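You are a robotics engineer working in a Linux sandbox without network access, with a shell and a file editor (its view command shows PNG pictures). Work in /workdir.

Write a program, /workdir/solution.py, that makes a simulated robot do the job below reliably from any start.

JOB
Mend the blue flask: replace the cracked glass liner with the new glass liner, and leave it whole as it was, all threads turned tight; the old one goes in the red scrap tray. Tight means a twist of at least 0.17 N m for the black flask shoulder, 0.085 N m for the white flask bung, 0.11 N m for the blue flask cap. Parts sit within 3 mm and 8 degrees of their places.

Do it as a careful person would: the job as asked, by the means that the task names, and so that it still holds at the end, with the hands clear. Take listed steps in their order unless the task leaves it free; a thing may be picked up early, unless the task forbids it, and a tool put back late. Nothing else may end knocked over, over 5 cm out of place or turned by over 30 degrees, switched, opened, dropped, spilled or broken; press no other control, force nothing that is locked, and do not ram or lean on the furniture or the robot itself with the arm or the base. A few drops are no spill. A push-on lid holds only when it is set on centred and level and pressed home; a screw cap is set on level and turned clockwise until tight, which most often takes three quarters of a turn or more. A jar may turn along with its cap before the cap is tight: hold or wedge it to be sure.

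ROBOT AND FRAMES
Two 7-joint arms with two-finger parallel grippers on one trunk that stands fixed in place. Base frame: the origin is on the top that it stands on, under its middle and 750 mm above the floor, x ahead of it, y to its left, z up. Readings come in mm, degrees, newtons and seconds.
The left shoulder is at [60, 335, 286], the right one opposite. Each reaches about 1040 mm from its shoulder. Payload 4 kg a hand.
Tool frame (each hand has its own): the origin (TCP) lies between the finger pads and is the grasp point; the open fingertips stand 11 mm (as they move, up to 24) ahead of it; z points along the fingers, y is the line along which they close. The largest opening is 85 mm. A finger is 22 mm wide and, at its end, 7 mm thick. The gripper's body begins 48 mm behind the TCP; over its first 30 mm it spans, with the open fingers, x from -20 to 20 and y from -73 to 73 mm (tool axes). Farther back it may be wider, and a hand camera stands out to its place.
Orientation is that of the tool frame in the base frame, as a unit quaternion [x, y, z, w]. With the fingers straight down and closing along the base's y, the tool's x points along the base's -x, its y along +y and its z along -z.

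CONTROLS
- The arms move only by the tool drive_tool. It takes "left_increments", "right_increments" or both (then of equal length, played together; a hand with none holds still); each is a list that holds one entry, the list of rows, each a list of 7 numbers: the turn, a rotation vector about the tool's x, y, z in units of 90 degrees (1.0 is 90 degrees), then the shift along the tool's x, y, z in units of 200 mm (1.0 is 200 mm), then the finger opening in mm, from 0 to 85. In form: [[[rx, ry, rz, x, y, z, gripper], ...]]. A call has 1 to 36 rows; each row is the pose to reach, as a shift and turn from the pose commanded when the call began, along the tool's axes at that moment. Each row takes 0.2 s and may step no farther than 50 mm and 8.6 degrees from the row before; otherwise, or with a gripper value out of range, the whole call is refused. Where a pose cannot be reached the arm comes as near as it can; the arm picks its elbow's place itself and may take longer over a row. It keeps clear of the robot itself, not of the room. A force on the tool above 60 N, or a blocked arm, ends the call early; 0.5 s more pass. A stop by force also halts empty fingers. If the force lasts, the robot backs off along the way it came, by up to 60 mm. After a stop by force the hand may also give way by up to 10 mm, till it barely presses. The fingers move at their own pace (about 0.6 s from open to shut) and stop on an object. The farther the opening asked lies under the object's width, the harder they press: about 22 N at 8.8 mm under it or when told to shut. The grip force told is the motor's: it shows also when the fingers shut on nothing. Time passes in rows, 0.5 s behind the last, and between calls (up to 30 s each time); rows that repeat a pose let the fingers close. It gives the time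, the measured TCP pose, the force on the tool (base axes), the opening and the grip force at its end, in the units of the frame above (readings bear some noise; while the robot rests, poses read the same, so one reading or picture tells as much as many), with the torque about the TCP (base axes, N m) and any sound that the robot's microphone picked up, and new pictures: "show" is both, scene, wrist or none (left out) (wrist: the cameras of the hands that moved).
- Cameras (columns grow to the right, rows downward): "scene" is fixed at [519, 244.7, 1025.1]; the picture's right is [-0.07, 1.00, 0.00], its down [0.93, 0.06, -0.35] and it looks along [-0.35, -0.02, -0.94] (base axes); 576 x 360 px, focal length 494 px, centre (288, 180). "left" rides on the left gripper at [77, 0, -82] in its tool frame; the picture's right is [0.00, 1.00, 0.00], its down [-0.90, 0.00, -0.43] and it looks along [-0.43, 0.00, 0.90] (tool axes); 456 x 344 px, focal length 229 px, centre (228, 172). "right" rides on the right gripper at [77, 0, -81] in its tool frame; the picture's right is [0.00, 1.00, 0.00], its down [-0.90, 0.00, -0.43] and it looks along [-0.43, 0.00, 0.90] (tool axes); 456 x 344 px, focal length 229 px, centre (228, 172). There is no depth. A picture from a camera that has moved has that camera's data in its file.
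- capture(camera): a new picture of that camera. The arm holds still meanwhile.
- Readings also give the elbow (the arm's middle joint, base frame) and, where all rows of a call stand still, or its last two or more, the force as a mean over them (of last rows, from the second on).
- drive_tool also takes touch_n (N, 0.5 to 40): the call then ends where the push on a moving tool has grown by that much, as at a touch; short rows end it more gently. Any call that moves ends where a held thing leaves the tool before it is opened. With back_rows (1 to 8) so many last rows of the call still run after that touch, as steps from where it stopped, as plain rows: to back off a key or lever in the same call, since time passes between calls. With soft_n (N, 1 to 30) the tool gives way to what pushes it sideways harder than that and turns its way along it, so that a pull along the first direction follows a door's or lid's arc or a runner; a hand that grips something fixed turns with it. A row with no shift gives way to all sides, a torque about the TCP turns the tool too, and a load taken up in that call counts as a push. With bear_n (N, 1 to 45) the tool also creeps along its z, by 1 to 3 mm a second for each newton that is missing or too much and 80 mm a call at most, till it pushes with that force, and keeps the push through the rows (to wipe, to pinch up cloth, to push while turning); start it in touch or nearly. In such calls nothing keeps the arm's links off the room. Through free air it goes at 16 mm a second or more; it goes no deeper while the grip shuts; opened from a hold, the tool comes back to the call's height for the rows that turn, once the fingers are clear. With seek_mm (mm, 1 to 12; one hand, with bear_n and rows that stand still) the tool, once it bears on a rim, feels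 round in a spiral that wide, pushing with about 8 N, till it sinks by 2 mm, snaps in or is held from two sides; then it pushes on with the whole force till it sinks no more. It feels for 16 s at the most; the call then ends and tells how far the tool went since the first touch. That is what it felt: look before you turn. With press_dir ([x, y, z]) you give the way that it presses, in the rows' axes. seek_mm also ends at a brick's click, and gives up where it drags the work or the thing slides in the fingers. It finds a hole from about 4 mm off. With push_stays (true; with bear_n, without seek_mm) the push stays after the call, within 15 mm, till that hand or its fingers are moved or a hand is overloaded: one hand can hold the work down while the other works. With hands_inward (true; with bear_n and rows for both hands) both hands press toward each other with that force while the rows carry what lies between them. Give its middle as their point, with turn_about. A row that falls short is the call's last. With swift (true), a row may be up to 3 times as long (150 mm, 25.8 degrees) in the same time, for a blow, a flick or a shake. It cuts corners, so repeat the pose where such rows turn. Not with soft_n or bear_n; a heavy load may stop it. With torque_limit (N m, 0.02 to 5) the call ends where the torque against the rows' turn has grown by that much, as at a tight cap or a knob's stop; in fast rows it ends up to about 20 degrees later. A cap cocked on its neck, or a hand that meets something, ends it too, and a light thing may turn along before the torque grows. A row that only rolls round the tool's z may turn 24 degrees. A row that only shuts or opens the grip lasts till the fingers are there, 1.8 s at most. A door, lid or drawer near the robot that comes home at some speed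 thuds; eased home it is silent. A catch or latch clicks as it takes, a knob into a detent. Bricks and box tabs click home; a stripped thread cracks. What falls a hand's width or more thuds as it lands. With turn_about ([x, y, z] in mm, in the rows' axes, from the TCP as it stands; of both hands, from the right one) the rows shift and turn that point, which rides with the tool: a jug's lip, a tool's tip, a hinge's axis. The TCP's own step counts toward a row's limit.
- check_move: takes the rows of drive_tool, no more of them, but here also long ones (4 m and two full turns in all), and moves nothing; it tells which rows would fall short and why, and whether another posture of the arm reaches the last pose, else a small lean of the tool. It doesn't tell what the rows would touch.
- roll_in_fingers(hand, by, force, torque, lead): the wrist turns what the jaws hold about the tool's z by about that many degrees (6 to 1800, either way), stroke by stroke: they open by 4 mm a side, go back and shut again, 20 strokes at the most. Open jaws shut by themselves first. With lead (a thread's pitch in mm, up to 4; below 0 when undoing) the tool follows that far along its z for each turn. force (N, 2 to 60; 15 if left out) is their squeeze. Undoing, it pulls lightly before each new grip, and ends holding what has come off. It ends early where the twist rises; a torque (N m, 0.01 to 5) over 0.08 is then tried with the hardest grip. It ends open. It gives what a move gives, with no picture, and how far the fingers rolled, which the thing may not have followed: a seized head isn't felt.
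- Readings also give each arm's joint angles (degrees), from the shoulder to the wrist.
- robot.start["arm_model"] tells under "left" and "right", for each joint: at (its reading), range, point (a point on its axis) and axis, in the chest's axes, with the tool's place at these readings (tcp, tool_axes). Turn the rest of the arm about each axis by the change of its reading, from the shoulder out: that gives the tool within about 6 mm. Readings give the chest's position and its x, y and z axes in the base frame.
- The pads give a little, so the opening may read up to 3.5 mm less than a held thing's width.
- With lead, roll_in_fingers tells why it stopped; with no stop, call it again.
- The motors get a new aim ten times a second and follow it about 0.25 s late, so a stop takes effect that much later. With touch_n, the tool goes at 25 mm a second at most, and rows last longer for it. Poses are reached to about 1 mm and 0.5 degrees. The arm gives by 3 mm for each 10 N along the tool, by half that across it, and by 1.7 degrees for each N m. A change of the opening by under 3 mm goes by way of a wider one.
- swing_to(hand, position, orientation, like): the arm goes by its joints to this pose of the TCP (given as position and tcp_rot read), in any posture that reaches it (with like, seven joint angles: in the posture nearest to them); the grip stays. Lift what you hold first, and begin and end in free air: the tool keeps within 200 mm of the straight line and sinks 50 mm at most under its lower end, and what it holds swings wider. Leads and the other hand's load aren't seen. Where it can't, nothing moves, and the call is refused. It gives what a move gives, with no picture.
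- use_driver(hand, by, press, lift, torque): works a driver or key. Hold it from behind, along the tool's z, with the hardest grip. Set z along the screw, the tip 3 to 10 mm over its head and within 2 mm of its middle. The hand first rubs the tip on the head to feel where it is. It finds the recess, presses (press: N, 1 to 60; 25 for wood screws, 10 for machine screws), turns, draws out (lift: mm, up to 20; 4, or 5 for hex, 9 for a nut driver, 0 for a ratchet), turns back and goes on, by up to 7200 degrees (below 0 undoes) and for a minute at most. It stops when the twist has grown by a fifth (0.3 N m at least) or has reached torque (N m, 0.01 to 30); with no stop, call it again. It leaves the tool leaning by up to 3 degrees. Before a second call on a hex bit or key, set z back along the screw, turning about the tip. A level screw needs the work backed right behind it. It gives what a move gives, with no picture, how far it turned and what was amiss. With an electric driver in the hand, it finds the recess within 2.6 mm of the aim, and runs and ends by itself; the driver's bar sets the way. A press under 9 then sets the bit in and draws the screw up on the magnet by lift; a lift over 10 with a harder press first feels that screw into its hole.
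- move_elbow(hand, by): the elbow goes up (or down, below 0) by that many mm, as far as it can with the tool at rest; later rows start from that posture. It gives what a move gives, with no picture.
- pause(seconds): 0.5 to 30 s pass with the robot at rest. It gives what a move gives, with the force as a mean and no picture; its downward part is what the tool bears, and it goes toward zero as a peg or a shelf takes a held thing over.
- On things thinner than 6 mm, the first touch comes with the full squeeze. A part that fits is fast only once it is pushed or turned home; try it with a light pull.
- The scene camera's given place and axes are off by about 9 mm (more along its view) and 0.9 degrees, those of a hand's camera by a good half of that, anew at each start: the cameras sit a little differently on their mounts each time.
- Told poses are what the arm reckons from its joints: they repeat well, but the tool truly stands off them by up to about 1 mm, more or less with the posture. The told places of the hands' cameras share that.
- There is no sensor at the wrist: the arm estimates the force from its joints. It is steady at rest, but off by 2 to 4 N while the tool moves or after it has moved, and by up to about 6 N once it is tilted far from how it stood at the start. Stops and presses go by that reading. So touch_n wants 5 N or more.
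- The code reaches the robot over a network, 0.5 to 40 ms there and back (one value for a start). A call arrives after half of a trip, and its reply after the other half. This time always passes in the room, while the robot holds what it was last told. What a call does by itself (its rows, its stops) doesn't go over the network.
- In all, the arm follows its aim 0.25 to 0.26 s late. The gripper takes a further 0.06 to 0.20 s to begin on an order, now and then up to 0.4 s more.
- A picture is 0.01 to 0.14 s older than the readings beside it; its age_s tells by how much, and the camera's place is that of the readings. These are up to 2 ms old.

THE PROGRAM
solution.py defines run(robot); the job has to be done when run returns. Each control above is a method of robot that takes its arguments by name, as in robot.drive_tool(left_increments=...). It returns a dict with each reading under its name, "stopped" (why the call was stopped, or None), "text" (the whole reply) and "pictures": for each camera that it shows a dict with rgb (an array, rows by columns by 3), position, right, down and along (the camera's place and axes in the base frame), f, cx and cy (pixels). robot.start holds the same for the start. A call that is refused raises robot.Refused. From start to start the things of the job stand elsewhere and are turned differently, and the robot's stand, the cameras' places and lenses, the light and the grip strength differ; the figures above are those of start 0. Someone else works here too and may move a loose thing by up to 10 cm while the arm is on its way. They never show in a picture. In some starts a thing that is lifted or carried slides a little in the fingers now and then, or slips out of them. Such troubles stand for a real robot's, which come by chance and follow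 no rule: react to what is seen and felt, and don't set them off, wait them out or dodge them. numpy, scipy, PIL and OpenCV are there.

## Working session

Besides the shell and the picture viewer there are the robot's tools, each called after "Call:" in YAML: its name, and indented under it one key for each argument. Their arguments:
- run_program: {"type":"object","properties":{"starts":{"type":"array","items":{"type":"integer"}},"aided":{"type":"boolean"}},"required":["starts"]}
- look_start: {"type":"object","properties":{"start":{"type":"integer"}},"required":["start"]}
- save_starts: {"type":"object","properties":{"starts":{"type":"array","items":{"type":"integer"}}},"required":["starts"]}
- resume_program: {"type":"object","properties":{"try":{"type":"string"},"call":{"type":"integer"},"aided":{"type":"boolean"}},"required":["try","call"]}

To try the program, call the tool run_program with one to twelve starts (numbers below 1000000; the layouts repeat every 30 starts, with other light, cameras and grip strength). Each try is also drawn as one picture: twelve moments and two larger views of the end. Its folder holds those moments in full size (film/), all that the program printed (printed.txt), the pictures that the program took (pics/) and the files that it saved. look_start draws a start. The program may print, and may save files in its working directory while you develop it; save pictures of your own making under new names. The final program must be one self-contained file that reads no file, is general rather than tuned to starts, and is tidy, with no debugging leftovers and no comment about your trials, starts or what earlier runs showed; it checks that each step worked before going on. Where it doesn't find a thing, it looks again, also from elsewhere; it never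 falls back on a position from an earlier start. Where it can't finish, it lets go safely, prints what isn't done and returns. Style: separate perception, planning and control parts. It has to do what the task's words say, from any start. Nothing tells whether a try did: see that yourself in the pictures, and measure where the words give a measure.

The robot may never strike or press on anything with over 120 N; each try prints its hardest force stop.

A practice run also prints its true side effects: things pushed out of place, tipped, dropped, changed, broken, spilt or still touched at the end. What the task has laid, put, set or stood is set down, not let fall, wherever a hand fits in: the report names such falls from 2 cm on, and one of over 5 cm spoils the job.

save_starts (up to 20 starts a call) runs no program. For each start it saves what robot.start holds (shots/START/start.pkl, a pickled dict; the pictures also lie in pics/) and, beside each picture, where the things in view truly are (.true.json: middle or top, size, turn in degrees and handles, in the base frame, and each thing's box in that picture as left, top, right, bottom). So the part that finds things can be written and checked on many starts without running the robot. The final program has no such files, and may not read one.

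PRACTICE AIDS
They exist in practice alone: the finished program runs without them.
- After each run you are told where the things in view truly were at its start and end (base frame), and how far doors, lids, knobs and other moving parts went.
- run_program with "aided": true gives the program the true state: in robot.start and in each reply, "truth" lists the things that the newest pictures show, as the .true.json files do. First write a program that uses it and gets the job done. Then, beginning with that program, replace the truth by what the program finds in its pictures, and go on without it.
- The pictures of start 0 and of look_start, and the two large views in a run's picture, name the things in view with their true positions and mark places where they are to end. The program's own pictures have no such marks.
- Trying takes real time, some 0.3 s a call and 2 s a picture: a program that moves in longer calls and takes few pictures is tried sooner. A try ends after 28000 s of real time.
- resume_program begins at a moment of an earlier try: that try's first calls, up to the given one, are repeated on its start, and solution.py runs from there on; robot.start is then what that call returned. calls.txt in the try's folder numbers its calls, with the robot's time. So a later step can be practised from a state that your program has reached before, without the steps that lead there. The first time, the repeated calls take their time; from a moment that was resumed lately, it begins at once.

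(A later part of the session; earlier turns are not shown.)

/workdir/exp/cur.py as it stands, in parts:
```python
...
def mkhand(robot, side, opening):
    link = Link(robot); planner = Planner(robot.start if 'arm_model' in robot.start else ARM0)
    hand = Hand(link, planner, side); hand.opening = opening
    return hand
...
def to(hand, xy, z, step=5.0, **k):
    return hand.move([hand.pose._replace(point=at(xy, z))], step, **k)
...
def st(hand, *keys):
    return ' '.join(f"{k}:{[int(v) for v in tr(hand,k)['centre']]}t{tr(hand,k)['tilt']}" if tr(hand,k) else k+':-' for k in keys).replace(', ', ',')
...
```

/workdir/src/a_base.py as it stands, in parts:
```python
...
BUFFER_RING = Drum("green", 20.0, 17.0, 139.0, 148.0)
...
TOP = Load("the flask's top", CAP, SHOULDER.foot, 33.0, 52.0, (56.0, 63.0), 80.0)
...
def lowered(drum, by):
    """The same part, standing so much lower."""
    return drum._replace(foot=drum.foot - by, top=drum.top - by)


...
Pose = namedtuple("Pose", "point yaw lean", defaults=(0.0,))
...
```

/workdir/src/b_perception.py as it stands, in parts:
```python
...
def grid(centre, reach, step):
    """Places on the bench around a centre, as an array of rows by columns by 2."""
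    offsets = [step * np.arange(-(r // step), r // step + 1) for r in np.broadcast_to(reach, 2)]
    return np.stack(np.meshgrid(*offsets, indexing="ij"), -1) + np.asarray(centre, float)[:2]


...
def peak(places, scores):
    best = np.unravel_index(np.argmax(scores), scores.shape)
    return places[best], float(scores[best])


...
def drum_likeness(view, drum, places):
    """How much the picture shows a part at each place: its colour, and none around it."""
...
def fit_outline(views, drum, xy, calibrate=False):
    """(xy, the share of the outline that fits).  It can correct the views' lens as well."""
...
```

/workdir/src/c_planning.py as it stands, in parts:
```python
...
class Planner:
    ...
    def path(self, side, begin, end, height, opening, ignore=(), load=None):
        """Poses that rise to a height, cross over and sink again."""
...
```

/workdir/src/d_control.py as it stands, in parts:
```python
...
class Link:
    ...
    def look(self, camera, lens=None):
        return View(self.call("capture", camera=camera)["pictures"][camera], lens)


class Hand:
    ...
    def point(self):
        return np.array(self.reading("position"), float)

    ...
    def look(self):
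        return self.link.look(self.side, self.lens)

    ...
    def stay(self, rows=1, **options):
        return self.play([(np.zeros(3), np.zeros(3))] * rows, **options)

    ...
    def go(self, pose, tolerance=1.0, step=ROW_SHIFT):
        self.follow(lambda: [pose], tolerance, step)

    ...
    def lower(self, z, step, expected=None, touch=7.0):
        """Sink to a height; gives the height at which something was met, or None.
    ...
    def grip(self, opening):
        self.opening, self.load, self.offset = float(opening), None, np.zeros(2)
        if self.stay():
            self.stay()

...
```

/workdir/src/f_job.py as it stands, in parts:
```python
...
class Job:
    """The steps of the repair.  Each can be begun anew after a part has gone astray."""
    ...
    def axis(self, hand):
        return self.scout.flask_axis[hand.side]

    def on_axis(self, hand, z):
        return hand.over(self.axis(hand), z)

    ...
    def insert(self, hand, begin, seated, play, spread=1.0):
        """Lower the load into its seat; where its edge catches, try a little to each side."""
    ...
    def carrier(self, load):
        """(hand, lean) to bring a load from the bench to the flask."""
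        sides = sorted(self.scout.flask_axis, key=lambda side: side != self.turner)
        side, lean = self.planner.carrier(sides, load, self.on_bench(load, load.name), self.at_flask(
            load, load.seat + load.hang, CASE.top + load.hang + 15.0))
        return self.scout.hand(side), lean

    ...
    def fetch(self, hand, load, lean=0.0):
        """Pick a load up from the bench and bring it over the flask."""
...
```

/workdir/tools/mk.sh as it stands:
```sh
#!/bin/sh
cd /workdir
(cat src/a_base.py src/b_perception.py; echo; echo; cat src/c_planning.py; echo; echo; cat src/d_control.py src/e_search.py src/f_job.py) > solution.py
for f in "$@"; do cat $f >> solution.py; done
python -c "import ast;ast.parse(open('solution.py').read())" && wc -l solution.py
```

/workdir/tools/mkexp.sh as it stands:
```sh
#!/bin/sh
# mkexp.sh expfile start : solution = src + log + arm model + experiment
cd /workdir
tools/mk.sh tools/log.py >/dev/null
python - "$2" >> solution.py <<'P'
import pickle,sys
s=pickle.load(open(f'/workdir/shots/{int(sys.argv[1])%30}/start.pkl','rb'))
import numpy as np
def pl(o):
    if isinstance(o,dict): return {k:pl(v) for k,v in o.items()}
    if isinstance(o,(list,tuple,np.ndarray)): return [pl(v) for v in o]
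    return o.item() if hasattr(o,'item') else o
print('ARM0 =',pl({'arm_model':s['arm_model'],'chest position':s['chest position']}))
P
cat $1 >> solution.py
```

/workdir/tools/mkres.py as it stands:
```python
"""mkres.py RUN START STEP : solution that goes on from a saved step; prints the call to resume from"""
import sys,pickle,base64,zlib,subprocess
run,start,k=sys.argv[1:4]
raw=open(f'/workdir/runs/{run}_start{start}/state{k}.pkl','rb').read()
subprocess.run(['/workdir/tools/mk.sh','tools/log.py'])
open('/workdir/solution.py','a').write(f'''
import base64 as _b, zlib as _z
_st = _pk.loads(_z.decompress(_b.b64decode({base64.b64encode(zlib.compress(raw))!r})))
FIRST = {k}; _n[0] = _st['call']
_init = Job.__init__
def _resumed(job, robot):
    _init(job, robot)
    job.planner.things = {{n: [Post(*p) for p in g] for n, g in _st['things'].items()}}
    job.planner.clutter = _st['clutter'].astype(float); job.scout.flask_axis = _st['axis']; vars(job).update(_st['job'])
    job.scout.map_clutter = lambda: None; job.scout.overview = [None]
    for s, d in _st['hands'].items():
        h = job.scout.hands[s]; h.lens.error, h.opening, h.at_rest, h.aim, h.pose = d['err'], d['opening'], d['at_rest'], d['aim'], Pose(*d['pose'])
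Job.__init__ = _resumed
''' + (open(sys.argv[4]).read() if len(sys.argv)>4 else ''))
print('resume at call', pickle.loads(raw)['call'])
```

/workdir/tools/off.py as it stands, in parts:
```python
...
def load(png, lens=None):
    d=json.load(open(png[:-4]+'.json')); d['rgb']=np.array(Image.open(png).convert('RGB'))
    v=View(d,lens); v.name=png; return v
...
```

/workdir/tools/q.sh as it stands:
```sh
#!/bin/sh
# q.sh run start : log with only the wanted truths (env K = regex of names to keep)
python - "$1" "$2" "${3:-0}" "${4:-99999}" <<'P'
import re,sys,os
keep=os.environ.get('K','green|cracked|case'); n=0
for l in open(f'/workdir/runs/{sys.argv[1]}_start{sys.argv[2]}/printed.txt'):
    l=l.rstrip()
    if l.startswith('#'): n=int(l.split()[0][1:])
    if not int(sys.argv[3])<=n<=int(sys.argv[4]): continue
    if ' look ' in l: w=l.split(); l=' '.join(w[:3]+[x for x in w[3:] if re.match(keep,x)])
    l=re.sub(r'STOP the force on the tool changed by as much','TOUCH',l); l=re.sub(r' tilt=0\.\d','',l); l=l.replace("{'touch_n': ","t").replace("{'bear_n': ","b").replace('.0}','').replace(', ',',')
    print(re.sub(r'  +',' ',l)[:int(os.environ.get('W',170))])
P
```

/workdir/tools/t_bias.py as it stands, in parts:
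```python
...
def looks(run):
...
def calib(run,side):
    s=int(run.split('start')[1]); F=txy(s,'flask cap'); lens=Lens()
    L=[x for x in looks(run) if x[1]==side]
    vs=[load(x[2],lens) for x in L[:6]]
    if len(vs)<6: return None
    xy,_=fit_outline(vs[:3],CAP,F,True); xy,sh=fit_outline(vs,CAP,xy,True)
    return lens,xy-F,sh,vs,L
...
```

Call:
run_program:
  starts: [0,8,13]
  aided: true

```text
start 0: the program ran to its end; ended at 471 s after 214 calls; force stops 0; side effects: none; picture: runs/055_start0/film.png
truly, at the start (base frame, mm): new glass liner middle [202.0, 464.0, 75.0], turned -29.0 degrees; black flask shoulder middle [175.0, 350.0, 146.0], turned 90.0 degrees; blue flask cap middle [175.0, 350.0, 171.0], turned 90.0 degrees; scrap tray top [153.0, 47.0, 4.0], turned 103.0 degrees
truly, at the end (base frame, mm): new glass liner middle [175.0, 351.0, 91.0], turned -65.0 degrees; green buffer ring middle [300.0, 153.0, 5.0], turned -171.0 degrees; orange lip seal middle [120.0, 222.0, 16.0], turned 20.0 degrees; black flask shoulder middle [258.0, 251.0, 26.0], turned 60.0 degrees; blue flask cap middle [258.0, 251.0, 51.0], turned 60.0 degrees; cracked glass liner middle [150.0, 48.0, 79.0], turned 124.0 degrees; scrap tray top [153.0, 47.0, 4.0], turned 103.0 degrees; blue flask case middle [175.0, 350.0, 69.0], turned 104.0 degrees; brown mailer middle [233.0, -530.0, 2.0], turned 90.0 degrees
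truly, parts that move: brown mailer right outer wall turns from 90 (shut) to 0 (open) degrees: 0 at the start, 0 to 0 on the way, 0 at the end; brown mailer right inner wall turns from 90 (shut) to 0 (open) degrees: 0 at the start, 0 to 0 on the way, 0 at the end; brown mailer right wall top turns from 90 (shut) to 0 (open) degrees: 0 at the start, 0 to 0 on the way, 0 at the end
.9] l n=2  p=[174.2, 349.4, 251.4] yaw=-171 tilt=24.1 F=[1.0, 0.9, -0.1] w=32.7  
#200 [439.4] l n=31 {'touch_n': 7.0} p=[173.2, 349.8, 167.0] yaw=-171 tilt=24.1 F=[0.0, 1.6, 2.0] w=32.7 STOP the force on the tool changed by as much 
DBG insert [-1.3  0. ] 167.0 167.0
#201 [440.4] l n=1  p=[173.2, 349.8, 167.0] yaw=-171 tilt=24.1 F=[-0.5, 1.5, 1.4] w=56.4  
#202 [441.5] l n=3  p=[174.2, 350.0, 215.1] yaw=-171 tilt=24.1 F=[-0.3, 0.3, 1.1] w=56.4  
STEP 6 put the buffer ring back after call 202
#203 [446.6] l n=23  p=[258.3, 527.8, 450.8] yaw=-135 tilt=0.2 F=[0.3, 1.4, 1.4] w=56.4  
#204 [448.3] r n=1  p=[256.7, -526.7, 451.6] yaw=-225 tilt=0.0 F=[-0.3, 0.1, -1.2] w=15.3  
#205 [456.0] r n=36  p=[176.4, 294.9, 250.0] yaw=-120 tilt=0.4 F=[0.8, 0.0, -1.8] w=15.3  right hand out of reach, approached as far as the arm can: row 34 (row 34: the arm would meet the other arm; s
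#206 [456.7] r n=1  p=[176.7, 294.6, 250.1] yaw=-120 tilt=0.6 F=[0.9, 0.2, -1.7] w=15.3  
#207 [457.4] r n=3  p=[176.6, 295.8, 249.9] yaw=-120 tilt=0.5 F=[1.3, 0.0, -1.9] w=15.3  right hand out of reach, approached as far as the arm can: row 1 (row 1: the arm would meet the other arm; sho
#208 [458.1] r n=3  p=[176.6, 295.7, 250.0] yaw=-120 tilt=0.6 F=[1.2, 0.0, -1.9] w=15.3  right hand out of reach, approached as far as the arm can: row 1 (row 1: the arm would meet the other arm; sho
#209 [458.9] r n=3  p=[176.6, 295.7, 250.0] yaw=-120 tilt=0.6 F=[1.3, 0.1, -1.9] w=15.3  right hand out of reach, approached as far as the arm can: row 1 (row 1: the arm would meet the other arm; sho
#210 [459.6] r n=3  p=[176.6, 295.7, 250.0] yaw=-120 tilt=0.5 F=[1.4, 0.0, -1.9] w=15.3  right hand out of reach, approached as far as the arm can: row 1 (row 1: the arm would meet the other arm; sho
#211 [460.3] r n=3  p=[176.6, 295.7, 250.0] yaw=-120 tilt=0.6 F=[1.4, 0.0, -2.0] w=15.3  right hand out of reach, approached as far as the arm can: row 1 (row 1: the arm would meet the other arm; sho
#212 [461.6] r n=1  p=[181.5, 295.6, 248.6] yaw=-120 tilt=0.4 F=[5.8, 0.5, -3.2] w=79.2  the left upper arm leant on something, up to 5 N
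#213 [469.8] r n=36  p=[259.8, -527.6, 450.3] yaw=-225 tilt=0.4 F=[1.3, 1.4, -0.5] w=80.4  the left upper arm leant on something, up to 10 N
#214 [470.5] r n=1  p=[260.0, -527.2, 450.4] yaw=-225 tilt=0.4 F=[0.9, 1.1, -0.6] w=80.4  
Stopped: the right hand does not get to [174. 349. 235.]. Not done: put the buffer ring back; put the upper rings back; put the top back; screw the top tight.

start 8: the program ran to its end; ended at 506 s after 231 calls; force stops 0; side effects: none; picture: runs/055_start8/film.png
truly, at the start (base frame, mm): new glass liner middle [58.0, 685.0, 75.0], turned 60.0 degrees; black flask shoulder middle [175.0, 650.0, 146.0], turned 90.0 degrees; blue flask cap middle [175.0, 650.0, 171.0], turned 90.0 degrees; scrap tray top [270.0, 355.0, 4.0], turned 115.0 degrees; address label middle [144.0, 120.0, 75.0], turned 90.0 degrees; brown mailer right inner wall middle [233.0, -19.0, 2.0], turned to 0.0 degrees (shut 90.0, open 0.0); brown mailer right front ear middle [329.0, -107.0, 2.0], turned to -0.0 degrees (shut 90.0, open 0.0); brown mailer right wall top middle [233.0, -57.0, 2.0], turned to 0.0 degrees (shut 90.0, open 0.0); brown mailer right outer wall middle [233.0, -96.0, 2.0], turned to 0.0 degrees (shut 90.0, open 0.0); label feeder middle [104.0, 120.0, 38.0], turned 90.0 degrees; blue flask case middle [175.0, 650.0, 69.0], turned 90.0 degrees; brown mailer front wall middle [330.0, -230.0, 2.0], turned to 0.0 degrees (shut 90.0, open 0.0); flask leaflet middle [-104.0, 533.0, 133.0], turned 89.0 degrees; brown mailer right back ear middle [137.0, -107.0, 2.0], turned to 0.0 degrees (shut 90.0, open 0.0); brown mailer middle [233.0, -230.0, 2.0], turned 90.0 degrees
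truly, at the end (base frame, mm): new glass liner middle [174.0, 649.0, 91.0], turned 112.0 degrees; green buffer ring middle [220.0, 822.0, 5.0], turned 149.0 degrees; yellow centring ring middle [288.0, 579.0, 5.0], turned -15.0 degrees; orange lip seal middle [288.0, 579.0, 16.0], turned -16.0 degrees; black flask shoulder middle [273.0, 733.0, 26.0], turned 52.0 degrees; blue flask cap middle [273.0, 733.0, 51.0], turned 52.0 degrees; cracked glass liner middle [267.0, 360.0, 79.0], turned 124.0 degrees; scrap tray top [270.0, 355.0, 4.0], turned 115.0 degrees; blue flask case middle [175.0, 649.0, 69.0], turned 117.0 degrees; red stopper box middle [215.0, -570.0, 14.0], turned 174.0 degrees
truly, parts that move: brown mailer right inner wall turns from 90 (shut) to 0 (open) degrees: 0 at the start, 0 to 0 on the way, 0 at the end; brown mailer right front ear turns from 90 (shut) to 0 (open) degrees: -0 at the start, -0 to -0 on the way, -0 at the end; brown mailer right wall top turns from 90 (shut) to 0 (open) degrees: 0 at the start, 0 to 0 on the way, 0 at the end; brown mailer right outer wall turns from 90 (shut) to 0 (open) degrees: 0 at the start, 0 to 0 on the way, 0 at the end; brown mailer front wall turns from 90 (shut) to 0 (open) degrees: 0 at the start, 0 to 0 on the way, 0 at the end; brown mailer right back ear turns from 90 (shut) to 0 (open) degrees: 0 at the start, 0 to 0 on the way, 0 at the end; brown mailer left outer wall turns from 90 (shut) to 0 (open) degrees: 0 at the start, 0 to 0 on the way, 0 at the end; brown mailer left inner wall turns from 90 (shut) to 0 (open) degrees: 0 at the start, 0 to 0 on the way, 0 at the end
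9,91]y112t0 yellow:[288,579,5]y-15t0 orange:[288,579,16]y-16t0 shoulder:[273,733,26]y52t0 cap:[273,733,51]y52t0 cracked:[267,360,79]y124t0 case:[175,649,69]y117t0
#214 [463.6] l n=19  p=[338.1, 525.3, 420.3] yaw=-75 tilt=0.2 F=[-2.8, 1.8, -0.3] w=56.1  
#215 look left new:[174,649,91]y112t0 orange:[288,579,16]y-16t0 shoulder:[273,733,26]y52t0 cap:[273,733,51]y52t0 cracked:[267,360,79]y124t0 case:[175,649,69]y117t0
#216 [468.4] l n=19  p=[272.0, 479.2, 420.2] yaw=-145 tilt=0.2 F=[-2.1, 1.2, 1.0] w=56.1  
#217 look left new:[174,649,91]y112t0 green:[220,822,5]y149t0 orange:[288,579,16]y-16t0 shoulder:[273,733,26]y52t0 cap:[273,733,51]y52t0 cracked:[267,360,79]y124t0 case:[175,649,69]y117t0 tray:[270,355,18]y115t0
#218 [473.1] l n=19  p=[318.8, 330.1, 420.8] yaw=-180 tilt=0.3 F=[-2.2, 1.7, 1.2] w=56.1  
#219 look left new:[174,649,91]y112t0 green:[220,822,5]y149t0 yellow:[288,579,5]y-15t0 orange:[288,579,16]y-16t0 shoulder:[273,733,26]y52t0 cap:[273,733,51]y52t0 cracked:[267,360,79]y124t0 tray:[270,355,18]y115t0
#220 [477.8] l n=19  p=[399.2, 330.2, 420.7] yaw=-110 tilt=0.2 F=[-1.6, 1.8, 0.1] w=56.1  
#221 look left new:[174,649,91]y112t0 shoulder:[273,733,26]y52t0 cap:[273,733,51]y52t0 cracked:[267,360,79]y124t0 tray:[270,355,18]y115t0
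#222 [483.7] l n=25  p=[271.3, 181.3, 421.0] yaw=-215 tilt=0.4 F=[0.3, 2.6, -0.3] w=56.1  
#223 look left new:[174,649,91]y112t0 green:[220,822,5]y149t0 yellow:[288,579,5]y-15t0 orange:[288,579,16]y-16t0 shoulder:[273,733,26]y52t0 cap:[273,733,51]y52t0 cracked:[267,360,79]y124t0 tray:[270,355,18]y115t0
#224 [488.4] l n=19  p=[337.3, 135.3, 421.3] yaw=-145 tilt=0.2 F=[-2.1, 2.3, 0.8] w=56.1  
#225 look left new:[174,649,91]y112t0 shoulder:[273,733,26]y52t0 cap:[273,733,51]y52t0 cracked:[267,360,79]y124t0
#226 [494.5] l n=25  p=[147.6, 85.8, 420.7] yaw=-250 tilt=0.5 F=[-0.7, 2.1, 0.3] w=56.1  
#227 look left new:[174,649,91]y112t0 shoulder:[273,733,26]y52t0 cap:[273,733,51]y52t0 cracked:[267,360,79]y124t0
#228 [499.3] l n=19  p=[174.7, 11.4, 420.9] yaw=-180 tilt=0.3 F=[-1.0, 3.9, 1.8] w=56.1  
#229 look left new:[174,649,91]y112t0 shoulder:[273,733,26]y52t0 cap:[273,733,51]y52t0 cracked:[267,360,79]y124t0
#230 [500.6] l n=1  p=[174.6, 11.4, 421.0] yaw=-180 tilt=0.3 F=[-1.0, 3.7, 1.6] w=80.0  
#231 [505.9] l n=24  p=[256.9, 528.7, 450.4] yaw=-135 tilt=0.3 F=[-1.2, 1.7, 1.4] w=80.0  
Stopped: the buffer ring is nowhere to be seen. Not done: put the buffer ring back; put the upper rings back; put the top back; screw the top tight.

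start 13: the program ran to its end; ended at 792 s after 406 calls; force stops 0; side effects: none; picture: runs/055_start13/film.png
truly, at the start (base frame, mm): new glass liner middle [273.0, -43.0, 75.0], turned -178.0 degrees; black flask shoulder middle [175.0, -50.0, 146.0], turned -90.0 degrees; blue flask cap middle [175.0, -50.0, 171.0], turned -90.0 degrees; scrap tray top [249.0, 138.0, 4.0], turned -115.0 degrees; flask leaflet middle [485.0, 18.0, 133.0], turned -95.0 degrees; red scrap tray middle [249.0, 138.0, 18.0], turned -115.0 degrees; blue flask case middle [175.0, -50.0, 69.0], turned -90.0 degrees
truly, at the end (base frame, mm): new glass liner middle [175.0, -50.0, 91.0], turned -119.0 degrees; green buffer ring middle [175.0, -51.0, 143.0], turned -60.0 degrees; yellow centring ring middle [175.0, -51.0, 153.0], turned -63.0 degrees; orange lip seal middle [175.0, -51.0, 164.0], turned -59.0 degrees; black flask shoulder middle [284.0, -163.0, 26.0], turned -24.0 degrees; blue flask cap middle [284.0, -163.0, 51.0], turned -24.0 degrees; cracked glass liner middle [249.0, 140.0, 79.0], turned -37.0 degrees; scrap tray top [249.0, 138.0, 4.0], turned -115.0 degrees; address label middle [206.0, 480.0, 75.0], turned -90.0 degrees; label feeder middle [246.0, 480.0, 38.0], turned -90.0 degrees
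truly, parts that move: brown mailer right inner wall turns from 90 (shut) to 0 (open) degrees: 0 at the start, 0 to 0 on the way, 0 at the end
] 182.1 177.0
#385 [752.3] r n=3  p=[170.4, -54.1, 186.5] yaw=-112 tilt=0.3 F=[0.9, 0.3, 0.8] w=58.8  
#386 [753.4] r n=3  p=[171.3, -48.6, 186.4] yaw=-112 tilt=0.3 F=[0.1, -1.4, 1.1] w=58.8  
#387 [754.3] r n=2  p=[170.2, -47.9, 187.3] yaw=-112 tilt=0.3 F=[0.7, -1.6, 1.0] w=58.8  
#388 [755.3] r n=2  p=[171.3, -47.5, 186.9] yaw=-112 tilt=0.4 F=[-0.2, -1.6, 0.9] w=58.8  
#389 [756.7] r n=7 {'touch_n': 7.0} p=[171.4, -47.9, 182.2] yaw=-112 tilt=0.4 F=[0.4, -1.8, 3.4] w=58.8 STOP the force on the tool changed by as much 
#390 [757.6] r n=2  p=[170.5, -47.3, 185.4] yaw=-112 tilt=0.3 F=[0.9, -1.3, -0.1] w=58.8  
#391 [759.1] r n=9 {'touch_n': 7.0} p=[171.0, -47.5, 182.0] yaw=-112 tilt=0.3 F=[0.0, 0.2, 2.6] w=58.8 STOP the force on the tool changed by as much 
DBG insert [-1.5  2.6] 182.0 177.0
#392 [760.2] r n=3  p=[170.3, -47.2, 186.6] yaw=-112 tilt=0.4 F=[0.6, -0.7, -0.1] w=58.8  
#393 [761.3] r n=3  p=[173.3, -52.5, 187.1] yaw=-112 tilt=0.4 F=[-0.8, 0.3, 0.7] w=58.8  
#394 [762.2] r n=2  p=[174.4, -53.0, 186.6] yaw=-112 tilt=0.0 F=[-1.1, 0.6, 0.9] w=58.8  
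#395 [763.6] r n=6 {'touch_n': 7.0} p=[174.1, -52.6, 181.9] yaw=-112 tilt=0.0 F=[0.6, 0.3, 2.8] w=58.8 STOP the force on the tool changed by as much 
#396 [764.5] r n=2  p=[174.0, -53.1, 185.4] yaw=-112 tilt=0.1 F=[0.8, 0.2, 0.2] w=58.8  
#397 [766.0] r n=9 {'touch_n': 7.0} p=[173.9, -52.4, 181.5] yaw=-112 tilt=0.0 F=[1.7, 0.3, 1.8] w=58.8 STOP the force on the tool changed by as much 
DBG insert [ 1.5 -2.6] 181.5 177.0
#398 [767.2] r n=3  p=[174.1, -53.0, 186.9] yaw=-112 tilt=0.0 F=[2.3, -0.7, -0.1] w=58.8  
#399 [769.4] r n=8  p=[174.6, -53.7, 252.1] yaw=-112 tilt=0.0 F=[-0.4, -0.2, -0.3] w=58.8  
#400 [775.7] r n=26  p=[285.5, -163.1, 102.4] yaw=-14 tilt=0.2 F=[0.5, 0.0, 2.1] w=58.8  
#401 [779.3] r n=15 {'touch_n': 7.0} p=[286.0, -163.3, 51.4] yaw=-14 tilt=0.2 F=[0.5, -1.7, 3.6] w=58.8 STOP the force on the tool changed by as much 
DBG set down the flask's top 51.4 52.0
#402 [780.4] r n=1  p=[285.4, -162.4, 51.2] yaw=-14 tilt=0.1 F=[0.8, -1.1, 1.8] w=80.0  
#403 [782.1] r n=6  p=[285.5, -162.1, 234.9] yaw=-14 tilt=0.1 F=[1.2, 0.5, 0.8] w=80.0  
#404 [782.9] r n=1  p=[285.5, -162.0, 235.1] yaw=-14 tilt=0.1 F=[1.2, 0.6, 0.5] w=80.0  
#405 [789.6] r n=31  p=[264.5, -444.9, 434.3] yaw=-180 tilt=0.4 F=[1.4, 1.5, 1.7] w=80.0  
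#406 [791.9] r n=9  p=[258.5, -527.4, 450.6] yaw=-225 tilt=0.3 F=[-0.2, 0.1, 1.7] w=80.0  
Stopped: the flask's top does not go home. Not done: put the top back; screw the top tight.
```

```bash
cd /workdir; grep -n "DBG\|STEP\|Looking\|Stopped" runs/055_start13/printed.txt | cut -c1-170; K='new|cap|shoulder|orange|case' tools/q.sh 055 13 262 300
```

```text
1:STEP 0 find the things after call 0
34:STEP 1 take the top off after call 32
47:DBG ledge 166.4 166.4
81:DBG ledge 170.3 166.4
93:DBG set down the flask's top 52.6 52.0
96:STEP 2 take the upper rings off after call 90
106:DBG set down the pair of upper rings 24.5 24.0
109:STEP 3 take the buffer ring off after call 101
118:DBG neck [172.38137275 -49.81228153]
119:DBG perch 0.84 Perch(middle=array([172.38137275, -49.81228153, 143.5       ]), tilt=0.0, toward=0.0)
141:DBG neck [171.82393705 -50.60133584]
142:DBG perch 0.86 Perch(middle=array([171.82393705, -50.60133584, 143.5       ]), tilt=0.0, toward=0.0)
156:DBG set down the buffer ring 28.4 25.5
159:STEP 4 put the cracked liner in the scrap tray after call 145
170:DBG set down the cracked liner 154.8 155.0
173:STEP 5 put the new liner in after call 157
188:DBG hover the new liner [271.2 -44. ] [272.33583099 -42.72239832]
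202:DBG insert [0. 0.] 167.3 167.0
205:STEP 6 put the buffer ring back after call 186
215:DBG press 15.5 167.3 166.0
224:DBG neck [172.39017729 -50.81582334]
233:DBG hover the buffer ring [104.2 187.3] None
248:DBG insert [0. 0.] 190.9 190.8
258:DBG neck [172.45973406 -50.44738918]
259:DBG perch 0.88 Perch(middle=array([172.45973406, -50.44738918, 143.5       ]), tilt=0.0, toward=0.0)
260:STEP 7 put the upper rings back after call 234
270:DBG neck [173.86142541 -50.33586098]
277:DBG hover the pair of upper rings [ 326.8 -263.2] None
295:DBG seals 171.1
302:DBG press 27.0 169.2 169.0
304:STEP 8 put the top back after call 273
313:DBG hover the flask's top [62.4 90. ] None
326:DBG insert [0. 0.] 181.5 177.0
332:DBG insert [1.3 0. ] 181.7 177.0
338:DBG insert [-1.3  0. ] 181.7 177.0
345:DBG insert [0.7 1.1] 181.5 177.0
351:DBG insert [-0.7 -1.1] 181.2 177.0
358:DBG insert [-0.6  1.1] 181.7 177.0
365:DBG insert [ 0.7 -1.1] 181.7 177.0
372:DBG insert [2.  1.1] 181.7 177.0
378:DBG insert [-2.  -1.2] 181.7 177.0
385:DBG insert [0.  2.3] 181.8 177.0
391:DBG insert [-0.  -2.3] 181.8 177.0
398:DBG insert [-2.   1.1] 181.9 177.0
405:DBG insert [ 2.  -1.2] 181.9 177.0
412:DBG insert [3. 0.] 181.8 177.0
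418:DBG insert [-3.  0.] 181.7 177.0
425:DBG insert [1.5 2.6] 181.8 177.0
433:DBG insert [-1.5 -2.6] 182.1 177.0
441:DBG insert [-1.5  2.6] 182.0 177.0
448:DBG insert [ 1.5 -2.6] 181.5 177.0
453:DBG set down the flask's top 51.4 52.0
459:Stopped: the flask's top does not go home. Not done: put the top back; screw the top tight.
#262 [587.7] l n=3 p=[173.6,-50.2,193.1] yaw=-253 F=[1.0,-1.0,-0.3] w=40.0
#263 [588.6] l n=2 p=[173.2,-50.9,193.0] yaw=-253 F=[0.6,-1.1,-0.6] w=40.0
#264 [589.6] l n=2 p=[174.0,-51.0,192.9] yaw=-253 F=[0.7,-1.2,1.0] w=40.0
#265 [590.5] l n=2 p=[173.9,-50.7,193.9] yaw=-253 F=[1.0,-0.9,0.0] w=40.0
#266 [594.0] l n=15 t7 p=[174.4,-50.8,171.1] yaw=-253 F=[0.6,-0.3,1.1] w=40.0 TOUCH
DBG seals 171.1
#267 [595.1] l n=1 p=[174.1,-50.4,171.1] yaw=-253 F=[0.1,-0.3,0.4] w=56.0
#268 [596.2] l n=3 p=[173.6,-50.1,215.1] yaw=-253 F=[0.0,-0.1,-0.8] w=56.0
#269 [597.4] l n=1 p=[173.7,-50.1,215.0] yaw=-253 F=[0.0,-0.1,-0.8] w=26.8
#270 [601.8] l n=19 p=[173.7,-50.1,234.9] yaw=-253 F=[0.6,0.2,-1.1] w=26.8
#271 [602.7] l n=2 p=[173.5,-50.3,204.8] yaw=-253 F=[0.3,-0.7,-0.4] w=26.8
#272 [604.8] l n=8 t10 p=[173.2,-50.5,192.7] yaw=-253 F=[0.4,-0.4,1.4] w=26.8 TOUCH
DBG press 27.0 169.2 169.0
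#273 [605.9] l n=3 p=[174.5,-49.6,215.5] yaw=-254 F=[0.1,-0.5,-0.9] w=26.8
STEP 8 put the top back after call 273
#274 [613.1] l n=32 p=[261.9,528.5,447.9] yaw=-135 F=[0.9,-1.0,0.4] w=26.8
#275 [615.1] move_l n=0 {'by': 50.75382600053683} p=[261.9,528.1,448.9] yaw=-135 F=[0.1,-1.3,-0.6] w=26.8
#276 [616.6] r n=1 p=[257.8,-526.8,451.8] yaw=-225 F=[-0.4,0.2,1.8] w=80.0
#277 [623.0] r n=29 p=[60.9,89.4,235.3] yaw=-120 F=[1.0,-0.2,1.5] w=80.0
#278 [623.9] r n=2 p=[61.0,89.4,235.5] yaw=-120 F=[0.9,-0.3,1.7] w=80.0
#279 look right new:[174,-50,91]y-120t0 orange:[174,-50,164]y-65t0 shoulder:[65,90,26]y-131t0 cap:[65,90,51]y-131t0 case:[174,-50,69]y-77t0
#280 [625.3] r n=4 p=[61.8,90.2,120.0] yaw=-120 F=[-0.8,-1.3,1.4] w=80.0
#281 look right new:[174,-50,91]y-120t0 orange:[174,-50,164]y-65t0 shoulder:[65,90,26]y-131t0 cap:[65,90,51]y-131t0 case:[174,-50,69]y-77t0
DBG hover the flask's top [62.4 90. ] None
#282 [626.3] r n=2 p=[61.2,89.6,110.8] yaw=-120 F=[-0.1,-1.2,2.5] w=80.0
#283 [627.3] r n=2 p=[62.0,90.6,109.8] yaw=-120 F=[-0.7,-0.7,1.8] w=80.0
#284 [630.2] r n=12 t7 p=[62.1,90.7,52.2] yaw=-120 F=[0.6,-0.7,3.9] w=80.0
#285 [631.1] r n=2 p=[62.5,90.0,52.1] yaw=-120 F=[0.1,0.9,3.3] w=80.0
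#286 [632.7] r n=1 p=[62.3,90.3,51.9] yaw=-121 F=[0.4,0.7,2.4] w=58.8
#287 [634.0] r n=4 p=[61.9,89.7,82.5] yaw=-121 F=[1.1,-1.2,0.5] w=58.8
#288 [639.2] r n=23 p=[172.7,-50.9,251.4] yaw=-112 F=[-0.1,-0.5,1.3] w=58.8
#289 [640.9] r n=6 p=[172.4,-51.2,228.3] yaw=-112 F=[0.1,-1.7,3.0] w=58.8
#290 [641.9] r n=2 p=[173.1,-50.4,229.2] yaw=-112 F=[0.6,-2.5,2.2] w=58.8
#291 [646.0] r n=20 t7 p=[172.9,-51.0,180.9] yaw=-112 F=[-0.2,0.0,1.7] w=58.8 TOUCH
#292 [646.9] r n=2 p=[172.5,-49.4,185.4] yaw=-113 F=[0.2,-0.3,-0.3] w=58.8
#293 [648.4] r n=8 t7 p=[172.5,-49.3,181.5] yaw=-113 F=[0.4,-0.8,2.4] w=58.8 TOUCH
DBG insert [0. 0.] 181.5 177.0
#294 [649.5] r n=3 p=[172.0,-50.2,186.4] yaw=-112 F=[0.2,0.2,-1.4] w=58.8
#295 [650.4] r n=2 p=[173.5,-50.2,186.1] yaw=-112 F=[-0.5,-0.3,-0.1] w=58.8
#296 [651.7] r n=6 t7 p=[173.4,-49.9,181.8] yaw=-112 F=[0.8,-0.9,1.8] w=58.8 TOUCH
#297 [652.6] r n=2 p=[173.9,-50.9,185.7] yaw=-112 F=[1.6,-1.4,-0.3] w=58.8
#298 [654.1] r n=9 t7 p=[173.6,-50.5,181.7] yaw=-112 F=[1.4,-0.7,2.6] w=58.8 TOUCH
DBG insert [1.3 0. ] 181.7 177.0
#299 [655.2] r n=3 p=[174.3,-50.6,186.3] yaw=-112 F=[1.1,0.2,0.0] w=58.8
#300 [656.1] r n=2 p=[171.9,-50.3,186.8] yaw=-112 F=[1.6,-1.6,0.8] w=58.8
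```

```bash
cd /workdir && grep -n "DBG\|STEP\|Looking\|Stopped" runs/055_start8/printed.txt | cut -c1-170; K='new|green' tools/q.sh 055 8 170 213
```

```text
1:STEP 0 find the things after call 0
18:STEP 1 take the top off after call 16
28:DBG ledge 164.9 164.9
61:DBG ledge 167.9 164.9
99:DBG ledge 168.4 164.9
111:DBG set down the flask's top 51.8 52.0
114:STEP 2 take the upper rings off after call 107
123:DBG set down the pair of upper rings 24.9 24.0
126:STEP 3 take the buffer ring off after call 117
134:DBG neck [176.50471051 649.22160737]
135:DBG perch 0.87 Perch(middle=array([176.50471051, 649.22160737, 143.5       ]), tilt=0.0, toward=0.0)
149:DBG set down the buffer ring 29.1 25.5
152:STEP 4 put the cracked liner in the scrap tray after call 139
162:DBG set down the cracked liner 154.8 155.0
165:STEP 5 put the new liner in after call 150
179:DBG hover the new liner [ 58.8 684.6] [ 58.05870831 684.13938465]
189:DBG insert [0. 0.] 246.9 167.0
195:DBG insert [1.3 0. ] 246.7 167.0
200:DBG insert [-1.3  0. ] 167.0 167.0
203:STEP 6 put the buffer ring back after call 183
209:DBG press 15.5 166.6 166.0
218:DBG neck [174.78477567 647.91069414]
223:Looking again: the buffer ring is not where it was.
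255:Stopped: the buffer ring is nowhere to be seen. Not done: put the buffer ring back; put the upper rings back; put the top back; screw the top tight.
#170 [367.1] l n=36 t7 p=[177.2,650.2,246.9] yaw=-110 F=[-3.3,0.8,2.5] w=33.2 TOUCH
#171 [368.0] l n=2 p=[176.3,649.1,250.6] yaw=-110 F=[-2.2,1.2,-1.7] w=33.2
#172 [369.4] l n=36 t7 p=[176.3,649.2,246.9] yaw=-110 F=[-0.5,1.2,1.3] w=33.2 TOUCH
DBG insert [0. 0.] 246.9 167.0
#173 [370.5] l n=3 p=[176.5,649.1,252.2] yaw=-110 F=[0.5,1.6,-1.3] w=33.2
#174 [371.4] l n=2 p=[177.8,649.5,251.6] yaw=-110 F=[-1.3,0.7,-0.3] w=33.2
#175 [372.8] l n=31 t7 p=[177.8,649.8,246.1] yaw=-110 F=[-1.6,1.4,0.6] w=33.2 TOUCH
#176 [373.7] l n=2 p=[178.4,648.9,250.0] yaw=-110 F=[-2.7,1.5,-1.7] w=33.2
#177 [375.3] l n=36 t7 p=[178.6,649.0,246.7] yaw=-110 F=[-0.6,0.6,-1.4] w=33.2 TOUCH
DBG insert [1.3 0. ] 246.7 167.0
#178 [376.6] l n=3 p=[177.6,649.4,251.8] yaw=-110 F=[-1.7,2.6,-0.7] w=33.2
#179 [377.5] l n=2 p=[174.8,649.4,251.0] yaw=-110 F=[2.0,0.7,0.0] w=33.2
#180 [378.4] l n=2 p=[175.0,649.4,251.7] yaw=-110 F=[0.2,1.6,0.5] w=33.2
#181 [385.1] l n=31 t7 p=[174.7,649.6,167.0] yaw=-110 F=[0.0,0.6,2.5] w=33.2 TOUCH
DBG insert [-1.3 0. ] 167.0 167.0
#182 [386.0] l n=1 p=[174.7,649.6,167.0] yaw=-110 F=[-0.1,1.3,1.8] w=56.1
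#183 [387.1] l n=3 p=[175.8,648.5,215.0] yaw=-110 F=[-1.1,1.8,-0.4] w=55.6
STEP 6 put the buffer ring back after call 183
#184 [388.3] l n=1 p=[175.8,648.5,214.9] yaw=-110 F=[-1.4,2.3,-0.7] w=15.5
#185 [392.7] l n=19 p=[176.9,648.4,235.1] yaw=-110 F=[-1.4,2.9,0.7] w=15.5
#186 [393.6] l n=2 p=[177.2,648.5,204.8] yaw=-110 F=[-1.6,2.5,2.3] w=15.5
#187 [394.5] l n=2 p=[176.5,649.0,204.8] yaw=-110 F=[-1.3,1.8,1.7] w=15.5
#188 [396.6] l n=9 t7 p=[176.4,649.1,190.1] yaw=-110 F=[-1.3,1.4,0.9] w=16.0 TOUCH
DBG press 15.5 166.6 166.0
#189 [397.9] l n=4 p=[176.4,649.2,215.2] yaw=-110 F=[-0.6,1.1,-0.6] w=16.0
#190 [399.0] l n=1 p=[176.4,649.2,215.1] yaw=-110 F=[-0.5,1.4,-0.2] w=56.1
#191 [405.0] l n=27 p=[176.6,649.3,234.7] yaw=20 F=[-0.6,0.2,1.9] w=56.1
#192 look left new:[174,649,91]y112t0 green:[220,822,5]y149t0
#193 [410.9] l n=27 p=[176.1,649.5,234.3] yaw=-110 F=[-1.0,0.7,1.5] w=56.1
#194 look left new:[174,649,91]y112t0
#195 [416.9] l n=27 p=[176.6,649.0,234.8] yaw=-240 F=[0.1,0.3,-1.4] w=56.1
#196 look left new:[174,649,91]y112t0 green:[220,822,5]y149t0
DBG neck [174.78477567 647.91069414]
#197 [417.8] l n=1 p=[176.6,649.0,234.8] yaw=-240 F=[0.2,0.4,-1.3] w=56.1
#198 [425.3] l n=35 p=[203.7,817.6,234.4] yaw=-77 F=[-1.6,0.8,0.9] w=56.1
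#199 [426.2] l n=2 p=[203.7,817.6,234.5] yaw=-77 F=[-2.0,0.8,0.7] w=56.1
#200 look left new:[174,649,91]y112t0 green:[220,822,5]y149t0
Looking again: the buffer ring is not where it was.
#201 [427.0] l n=1 p=[203.8,817.6,234.5] yaw=-77 F=[-2.0,0.9,0.8] w=56.1
#202 [427.9] l n=2 p=[203.7,817.6,234.5] yaw=-77 F=[-2.2,1.5,0.8] w=56.1
#203 [433.4] l n=25 p=[203.8,818.0,329.4] yaw=23 F=[-1.6,2.7,0.4] w=56.1
#204 look left new:[174,649,91]y112t0 green:[220,822,5]y149t0
#205 [439.4] l n=27 p=[203.6,817.7,329.3] yaw=-107 F=[-1.8,1.3,0.6] w=56.1
#206 look left new:[174,649,91]y112t0 green:[220,822,5]y149t0
#207 [445.4] l n=27 p=[203.9,818.5,329.4] yaw=-236 F=[-2.9,2.1,1.1] w=56.1
#208 look left new:[174,649,91]y112t0 green:[220,822,5]y149t0
#209 [452.0] l n=28 p=[180.1,676.9,405.2] yaw=-72 F=[0.5,2.3,1.0] w=56.1
#210 [453.9] l n=7 p=[175.9,649.7,420.2] yaw=-40 F=[-1.3,1.9,-0.3] w=56.1
#211 look left new:[174,649,91]y112t0 green:[220,822,5]y149t0
#212 [458.7] l n=19 p=[148.4,575.0,419.7] yaw=-110 F=[-2.3,2.2,1.0] w=56.1
#213 look left new:[174,649,91]y112t0
```

```bash
cd /workdir && cat > exp/x1.py <<'P'

def _refit_top(self):
    hand, _ = self.carrier(TOP)
    self.fetch(hand, TOP); print('RESULT offset', hand.offset, self.axis(hand)); hand.look()
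    hand.go(self.on_axis(hand, 200.0), 0.7); hand.look()
    print('RESULT', hand.lower(169.0, 3.0, 181.5)); hand.look()
    self.link.look('scene')
    s = hand.stay(7, bear_n=10.0, seek_mm=5.0); print('RESULT seek', s, hand.point); hand.look()
    raise SystemExit
Job.refit_top = _refit_top
P
python tools/mkres.py 055 13 8 exp/x1.py
cat > tools/t_find.py <<'P'
import sys; sys.path.insert(0,'/workdir/tools')
from t_bias import *
run='runs/055_start8'; lens=calib(run,'left')[0]
L=[x for x in looks(run) if 200<=x[0]<=208]
vs=[load(x[2],lens) for x in L]
drum=lowered(BUFFER_RING,139); near=np.array([203.7,817.6])
for views in (vs[:1],vs[1:],vs[1:2],vs[2:3]):
    places=grid(near,200.,1.5)
    xy,l=peak(places,sum(drum_likeness(v,drum,places) for v in views)); print(xy,l,fit_outline(views,drum,xy))
P
python tools/t_find.py
```

```text
1724 solution.py
resume at call 273
[220.2 822.1] 0.6872504949569702 (array([220.09853661, 821.47162585]), 0.7)
[220.2 822.1] 1.5581004619598389 (array([221.44653349, 821.4506074 ]), 0.26666666666666666)
[220.2 820.6] 0.5314537882804871 (array([220.57057476, 822.65809417]), 0.2625)
[220.2 822.1] 0.5078312158584595 (array([219.7373355 , 819.93706395]), 0.2375)
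```

Call:
resume_program:
  try: "055_start13"
  call: 273
  aided: true

```text
start 13: the program ran to its end; ended at 662 s after 25 calls; force stops 0; side effects: fl cup is still touched; picture: runs/056_start13/film.png
truly, at the start (base frame, mm): new glass liner middle [273.0, -43.0, 75.0], turned -178.0 degrees; black flask shoulder middle [175.0, -50.0, 146.0], turned -90.0 degrees; blue flask cap middle [175.0, -50.0, 171.0], turned -90.0 degrees; scrap tray top [249.0, 138.0, 4.0], turned -115.0 degrees; flask leaflet middle [485.0, 18.0, 133.0], turned -95.0 degrees; red scrap tray middle [249.0, 138.0, 18.0], turned -115.0 degrees; blue flask case middle [175.0, -50.0, 69.0], turned -90.0 degrees
truly, at the end (base frame, mm): new glass liner middle [175.0, -47.0, 92.0], turned -109.0 degrees; black flask shoulder middle [174.0, -45.0, 152.0], turned -123.0 degrees; blue flask cap middle [174.0, -44.0, 177.0], turned -123.0 degrees; cracked glass liner middle [249.0, 140.0, 79.0], turned -37.0 degrees; scrap tray top [249.0, 138.0, 4.0], turned -115.0 degrees; blue flask case middle [174.0, -48.0, 70.0], turned -66.0 degrees; red scrap tray middle [249.0, 138.0, 18.0], turned -115.0 degrees; flask leaflet middle [485.0, 18.0, 133.0], turned -95.0 degrees; address label middle [206.0, 480.0, 75.0], turned -90.0 degrees; label feeder middle [246.0, 480.0, 38.0], turned -90.0 degrees
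truly, parts that move: brown mailer right inner wall turns from 90 (shut) to 0 (open) degrees: 0 at the start, 0 to 0 on the way, 0 at the end
] w=80.0  
#281 look right new:[174,-50,91]y-120t0 shoulder:[65,90,26]y-131t0 cap:[65,90,51]y-131t0 cracked:[249,140,79]y-37t0 case:[174,-50,69]y-77t0 tray:[249,138,18]y-115t0
DBG hover the flask's top [62.4 90.4] None
#282 [626.3] r n=2  p=[61.8, 90.3, 111.1] yaw=-120 tilt=0.1 F=[-0.4, -1.2, 3.1] w=80.0  
#283 [629.2] r n=12 {'touch_n': 7.0} p=[61.8, 90.5, 52.5] yaw=-120 tilt=0.2 F=[-0.2, -1.0, 4.0] w=80.0  
#284 [630.9] r n=1  p=[61.9, 90.5, 52.5] yaw=-120 tilt=0.2 F=[-0.3, -0.9, 4.0] w=58.8  
#285 [632.2] r n=4  p=[61.4, 90.6, 82.7] yaw=-120 tilt=0.2 F=[0.5, -0.3, -0.3] w=58.8  
#286 [637.3] r n=23  p=[172.0, -49.6, 253.4] yaw=-112 tilt=0.3 F=[0.4, -0.5, 1.8] w=58.8  
RESULT offset [-0.14892188  0.        ] [172.45973406 -50.44738918]
#287 look right new:[174,-50,91]y-120t0 green:[174,-51,143]y-62t0 yellow:[174,-51,153]y-65t0 orange:[174,-50,164]y-65t0 shoulder:[173,-49,227]y-123t0 cap:[173,-48,252]y-123t0 case:[174,-50,69]y-77t0 tray:[249,138,18]y-115t0
#288 [638.5] r n=3  p=[171.5, -50.6, 200.9] yaw=-112 tilt=0.3 F=[-1.2, -0.6, 2.0] w=58.8  
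#289 [639.4] r n=2  p=[171.5, -50.3, 201.2] yaw=-112 tilt=0.3 F=[-1.2, -0.6, 1.8] w=58.8  
#290 [640.3] r n=2  p=[172.8, -50.2, 199.3] yaw=-112 tilt=0.3 F=[-1.5, -1.7, 2.1] w=58.8  
#291 look right new:[174,-50,91]y-120t0 shoulder:[174,-49,173]y-123t0 cap:[174,-49,198]y-123t0 case:[174,-50,69]y-77t0 tray:[249,138,18]y-115t0
#292 [642.9] r n=11 {'touch_n': 7.0} p=[173.4, -50.5, 176.9] yaw=-112 tilt=0.1 F=[1.0, -1.6, 4.3] w=58.8 STOP the force on the tool changed by as much 
#293 [643.8] r n=2  p=[172.5, -50.3, 180.0] yaw=-112 tilt=0.3 F=[1.9, -2.6, -1.8] w=58.8  
#294 [645.1] r n=6 {'touch_n': 7.0} p=[172.9, -50.2, 176.8] yaw=-112 tilt=0.1 F=[1.0, -2.3, 2.5] w=58.8 STOP the force on the tool changed by as much 
RESULT 176.8
#295 look right new:[174,-49,91]y-120t0 shoulder:[174,-49,151]y-123t0 cap:[174,-49,176]y-123t0 case:[174,-49,69]y-77t0 tray:[249,138,18]y-115t0
#296 look scene new:[174,-49,91]y-120t0 shoulder:[174,-49,151]y-123t0 cap:[174,-49,176]y-123t0 cracked:[249,140,79]y-37t0 case:[174,-49,69]y-77t0 tray:[249,138,18]y-115t0
#297 [662.1] r n=7 {'bear_n': 10.0, 'seek_mm': 5.0} p=[173.6, -45.1, 177.1] yaw=-112 tilt=0.8 F=[-1.3, -5.9, 8.6] w=58.8  the right tool went since the first touch: [0.8, 5.0, 0.5]
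RESULT seek None [173.6 -45.1 177.1]
#298 look right new:[175,-47,92]y-109t2 shoulder:[174,-45,152]y-123t2 cap:[174,-44,177]y-123t2 cracked:[249,140,79]y-37t0 case:[174,-48,70]y-66t2 tray:[249,138,18]y-115t0
```

```bash
cd /workdir && cat > exp/e18.py <<'P'
def run(robot):
    hand = mkhand(robot, 'right', 0.0)
    K = ('new','shoulder','case','orange','yellow')
    hand.look(); print('RESULT', hand.point, st(hand,*K)); hand.link.look('scene'); print('RESULT', st(hand,*K))
    hand.pose = Pose(hand.point, hand.yaw)
    p = hand.point[:2]
    hand.grip(80.0); hand.look(); print('RESULT open', st(hand,*K))
    hand.grip(0.0); hand.look(); print('RESULT shut', st(hand,*K))
    print('RESULT', hand.lower(170.0, 3.0)); hand.look(); print('RESULT', st(hand,*K))
    to(hand, p, 300.0, 8.0); hand.look(); print('RESULT up', st(hand,*K))
P
cat exp/lib.py exp/e18.py > exp/cur.py; tools/mkexp.sh exp/cur.py 13
```

```text
(no output)
```

Call:
resume_program:
  try: "055_start13"
  call: 298
  aided: true

```text
start 13: the program ran to its end; ended at 667 s after 14 calls; force stops 0; side effects: fl case was pushed out of place; fl cup is still touched; picture: runs/057_start13/film.png
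truly, at the start (base frame, mm): new glass liner middle [273.0, -43.0, 75.0], turned -178.0 degrees; black flask shoulder middle [175.0, -50.0, 146.0], turned -90.0 degrees; blue flask cap middle [175.0, -50.0, 171.0], turned -90.0 degrees; scrap tray top [249.0, 138.0, 4.0], turned -115.0 degrees; flask leaflet middle [485.0, 18.0, 133.0], turned -95.0 degrees; red scrap tray middle [249.0, 138.0, 18.0], turned -115.0 degrees; blue flask case middle [175.0, -50.0, 69.0], turned -90.0 degrees
truly, at the end (base frame, mm): new glass liner middle [174.0, -50.0, 214.0], turned -120.0 degrees; green buffer ring middle [175.0, -49.0, 266.0], turned -62.0 degrees; yellow centring ring middle [175.0, -48.0, 275.0], turned -65.0 degrees; orange lip seal middle [175.0, -48.0, 286.0], turned -64.0 degrees; black flask shoulder middle [175.0, -48.0, 274.0], turned -123.0 degrees; blue flask cap middle [175.0, -48.0, 299.0], turned -123.0 degrees; cracked glass liner middle [249.0, 140.0, 79.0], turned -37.0 degrees; scrap tray top [249.0, 138.0, 4.0], turned -115.0 degrees; blue flask case middle [174.0, -49.0, 192.0], turned -77.0 degrees; red scrap tray middle [249.0, 138.0, 18.0], turned -115.0 degrees; flask leaflet middle [485.0, 18.0, 133.0], turned -95.0 degrees; address label middle [206.0, 480.0, 75.0], turned -90.0 degrees; label feeder middle [246.0, 480.0, 38.0], turned -90.0 degrees
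LT new:[174,-50,91]t0 shoulder:[175,-49,156]t0 case:[174,-50,69]t0 orange:[174,-50,164]t0 yellow:[174,-49,152]t0
#3 [655.3] r n=1  p=[174.2, -51.1, 181.7] yaw=-112 tilt=0.3 F=[1.1, 0.1, 1.5] w=80.0  
#4 look right new:[175,-50,91]y-120t0 green:[175,-50,143]y-62t0 yellow:[174,-49,152]y-65t0 orange:[176,-49,164]y-66t0 shoulder:[175,-49,156]y-122t4 cap:[177,-49,180]y-122t4 cracked:[249,140,79]y-37t0 case:[174,-50,69]y-77t0 tray:[249,138,18]y-115t0
RESULT open new:[175,-50,91]t0 shoulder:[175,-49,156]t4 case:[174,-50,69]t0 orange:[176,-49,164]t0 yellow:[174,-49,152]t0
#5 [657.0] r n=1  p=[173.9, -50.8, 182.0] yaw=-112 tilt=0.1 F=[0.6, 0.3, 2.7] w=58.8  
#6 look right new:[175,-50,91]y-120t0 green:[175,-51,143]y-62t0 yellow:[174,-49,152]y-65t0 orange:[175,-49,164]y-66t0 shoulder:[175,-49,156]y-123t3 cap:[176,-48,181]y-123t3 cracked:[249,140,79]y-37t0 case:[174,-50,69]y-77t0 tray:[249,138,18]y-115t0
RESULT shut new:[175,-50,91]t0 shoulder:[175,-49,156]t3 case:[174,-50,69]t0 orange:[175,-49,164]t0 yellow:[174,-49,152]t0
#7 [658.1] r n=4 {'touch_n': 7.0} p=[174.0, -50.7, 181.9] yaw=-112 tilt=0.3 F=[0.3, -0.1, 4.1] w=58.8 STOP the force on the tool changed by as much 
#8 [659.0] r n=2  p=[173.2, -50.1, 185.1] yaw=-112 tilt=0.5 F=[0.5, -0.5, 0.5] w=58.8  
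#9 [660.7] r n=8 {'touch_n': 7.0} p=[173.8, -49.5, 177.4] yaw=-112 tilt=0.8 F=[0.2, 0.5, 3.5] w=58.8 STOP the force on the tool changed by as much 
#10 [661.6] r n=2  p=[173.3, -51.4, 180.4] yaw=-112 tilt=0.1 F=[0.8, 1.2, -1.9] w=58.8  
#11 [663.1] r n=6 {'touch_n': 7.0} p=[173.5, -51.2, 177.1] yaw=-112 tilt=0.1 F=[-0.1, -0.8, 3.4] w=58.8 STOP the force on the tool changed by as much 
RESULT 177.1
#12 look right new:[175,-50,91]y-120t1 green:[175,-50,143]y-62t1 yellow:[175,-49,153]y-65t1 orange:[175,-48,164]y-64t1 shoulder:[175,-49,151]y-123t1 cap:[175,-49,176]y-123t1 cracked:[249,140,79]y-37t0 case:[175,-50,69]y-77t1 tray:[249,138,18]y-115t0
RESULT new:[175,-50,91]t1 shoulder:[175,-49,151]t1 case:[175,-50,69]t1 orange:[175,-48,164]t1 yellow:[175,-49,153]t1
#13 [666.9] r n=16  p=[173.9, -50.3, 300.0] yaw=-112 tilt=0.5 F=[-0.3, -0.9, -1.8] w=58.8  
#14 look right new:[174,-50,214]y-120t1 green:[175,-49,266]y-62t1 yellow:[175,-48,275]y-65t1 orange:[175,-48,286]y-64t1 shoulder:[175,-48,274]y-123t1 cap:[175,-48,299]y-123t1 cracked:[249,140,79]y-37t0 case:[174,-49,192]y-77t1 tray:[249,138,18]y-115t0
RESULT up new:[174,-50,214]t1 shoulder:[175,-48,274]t1 case:[174,-49,192]t1 orange:[175,-48,286]t1 yellow:[175,-48,275]t1
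```

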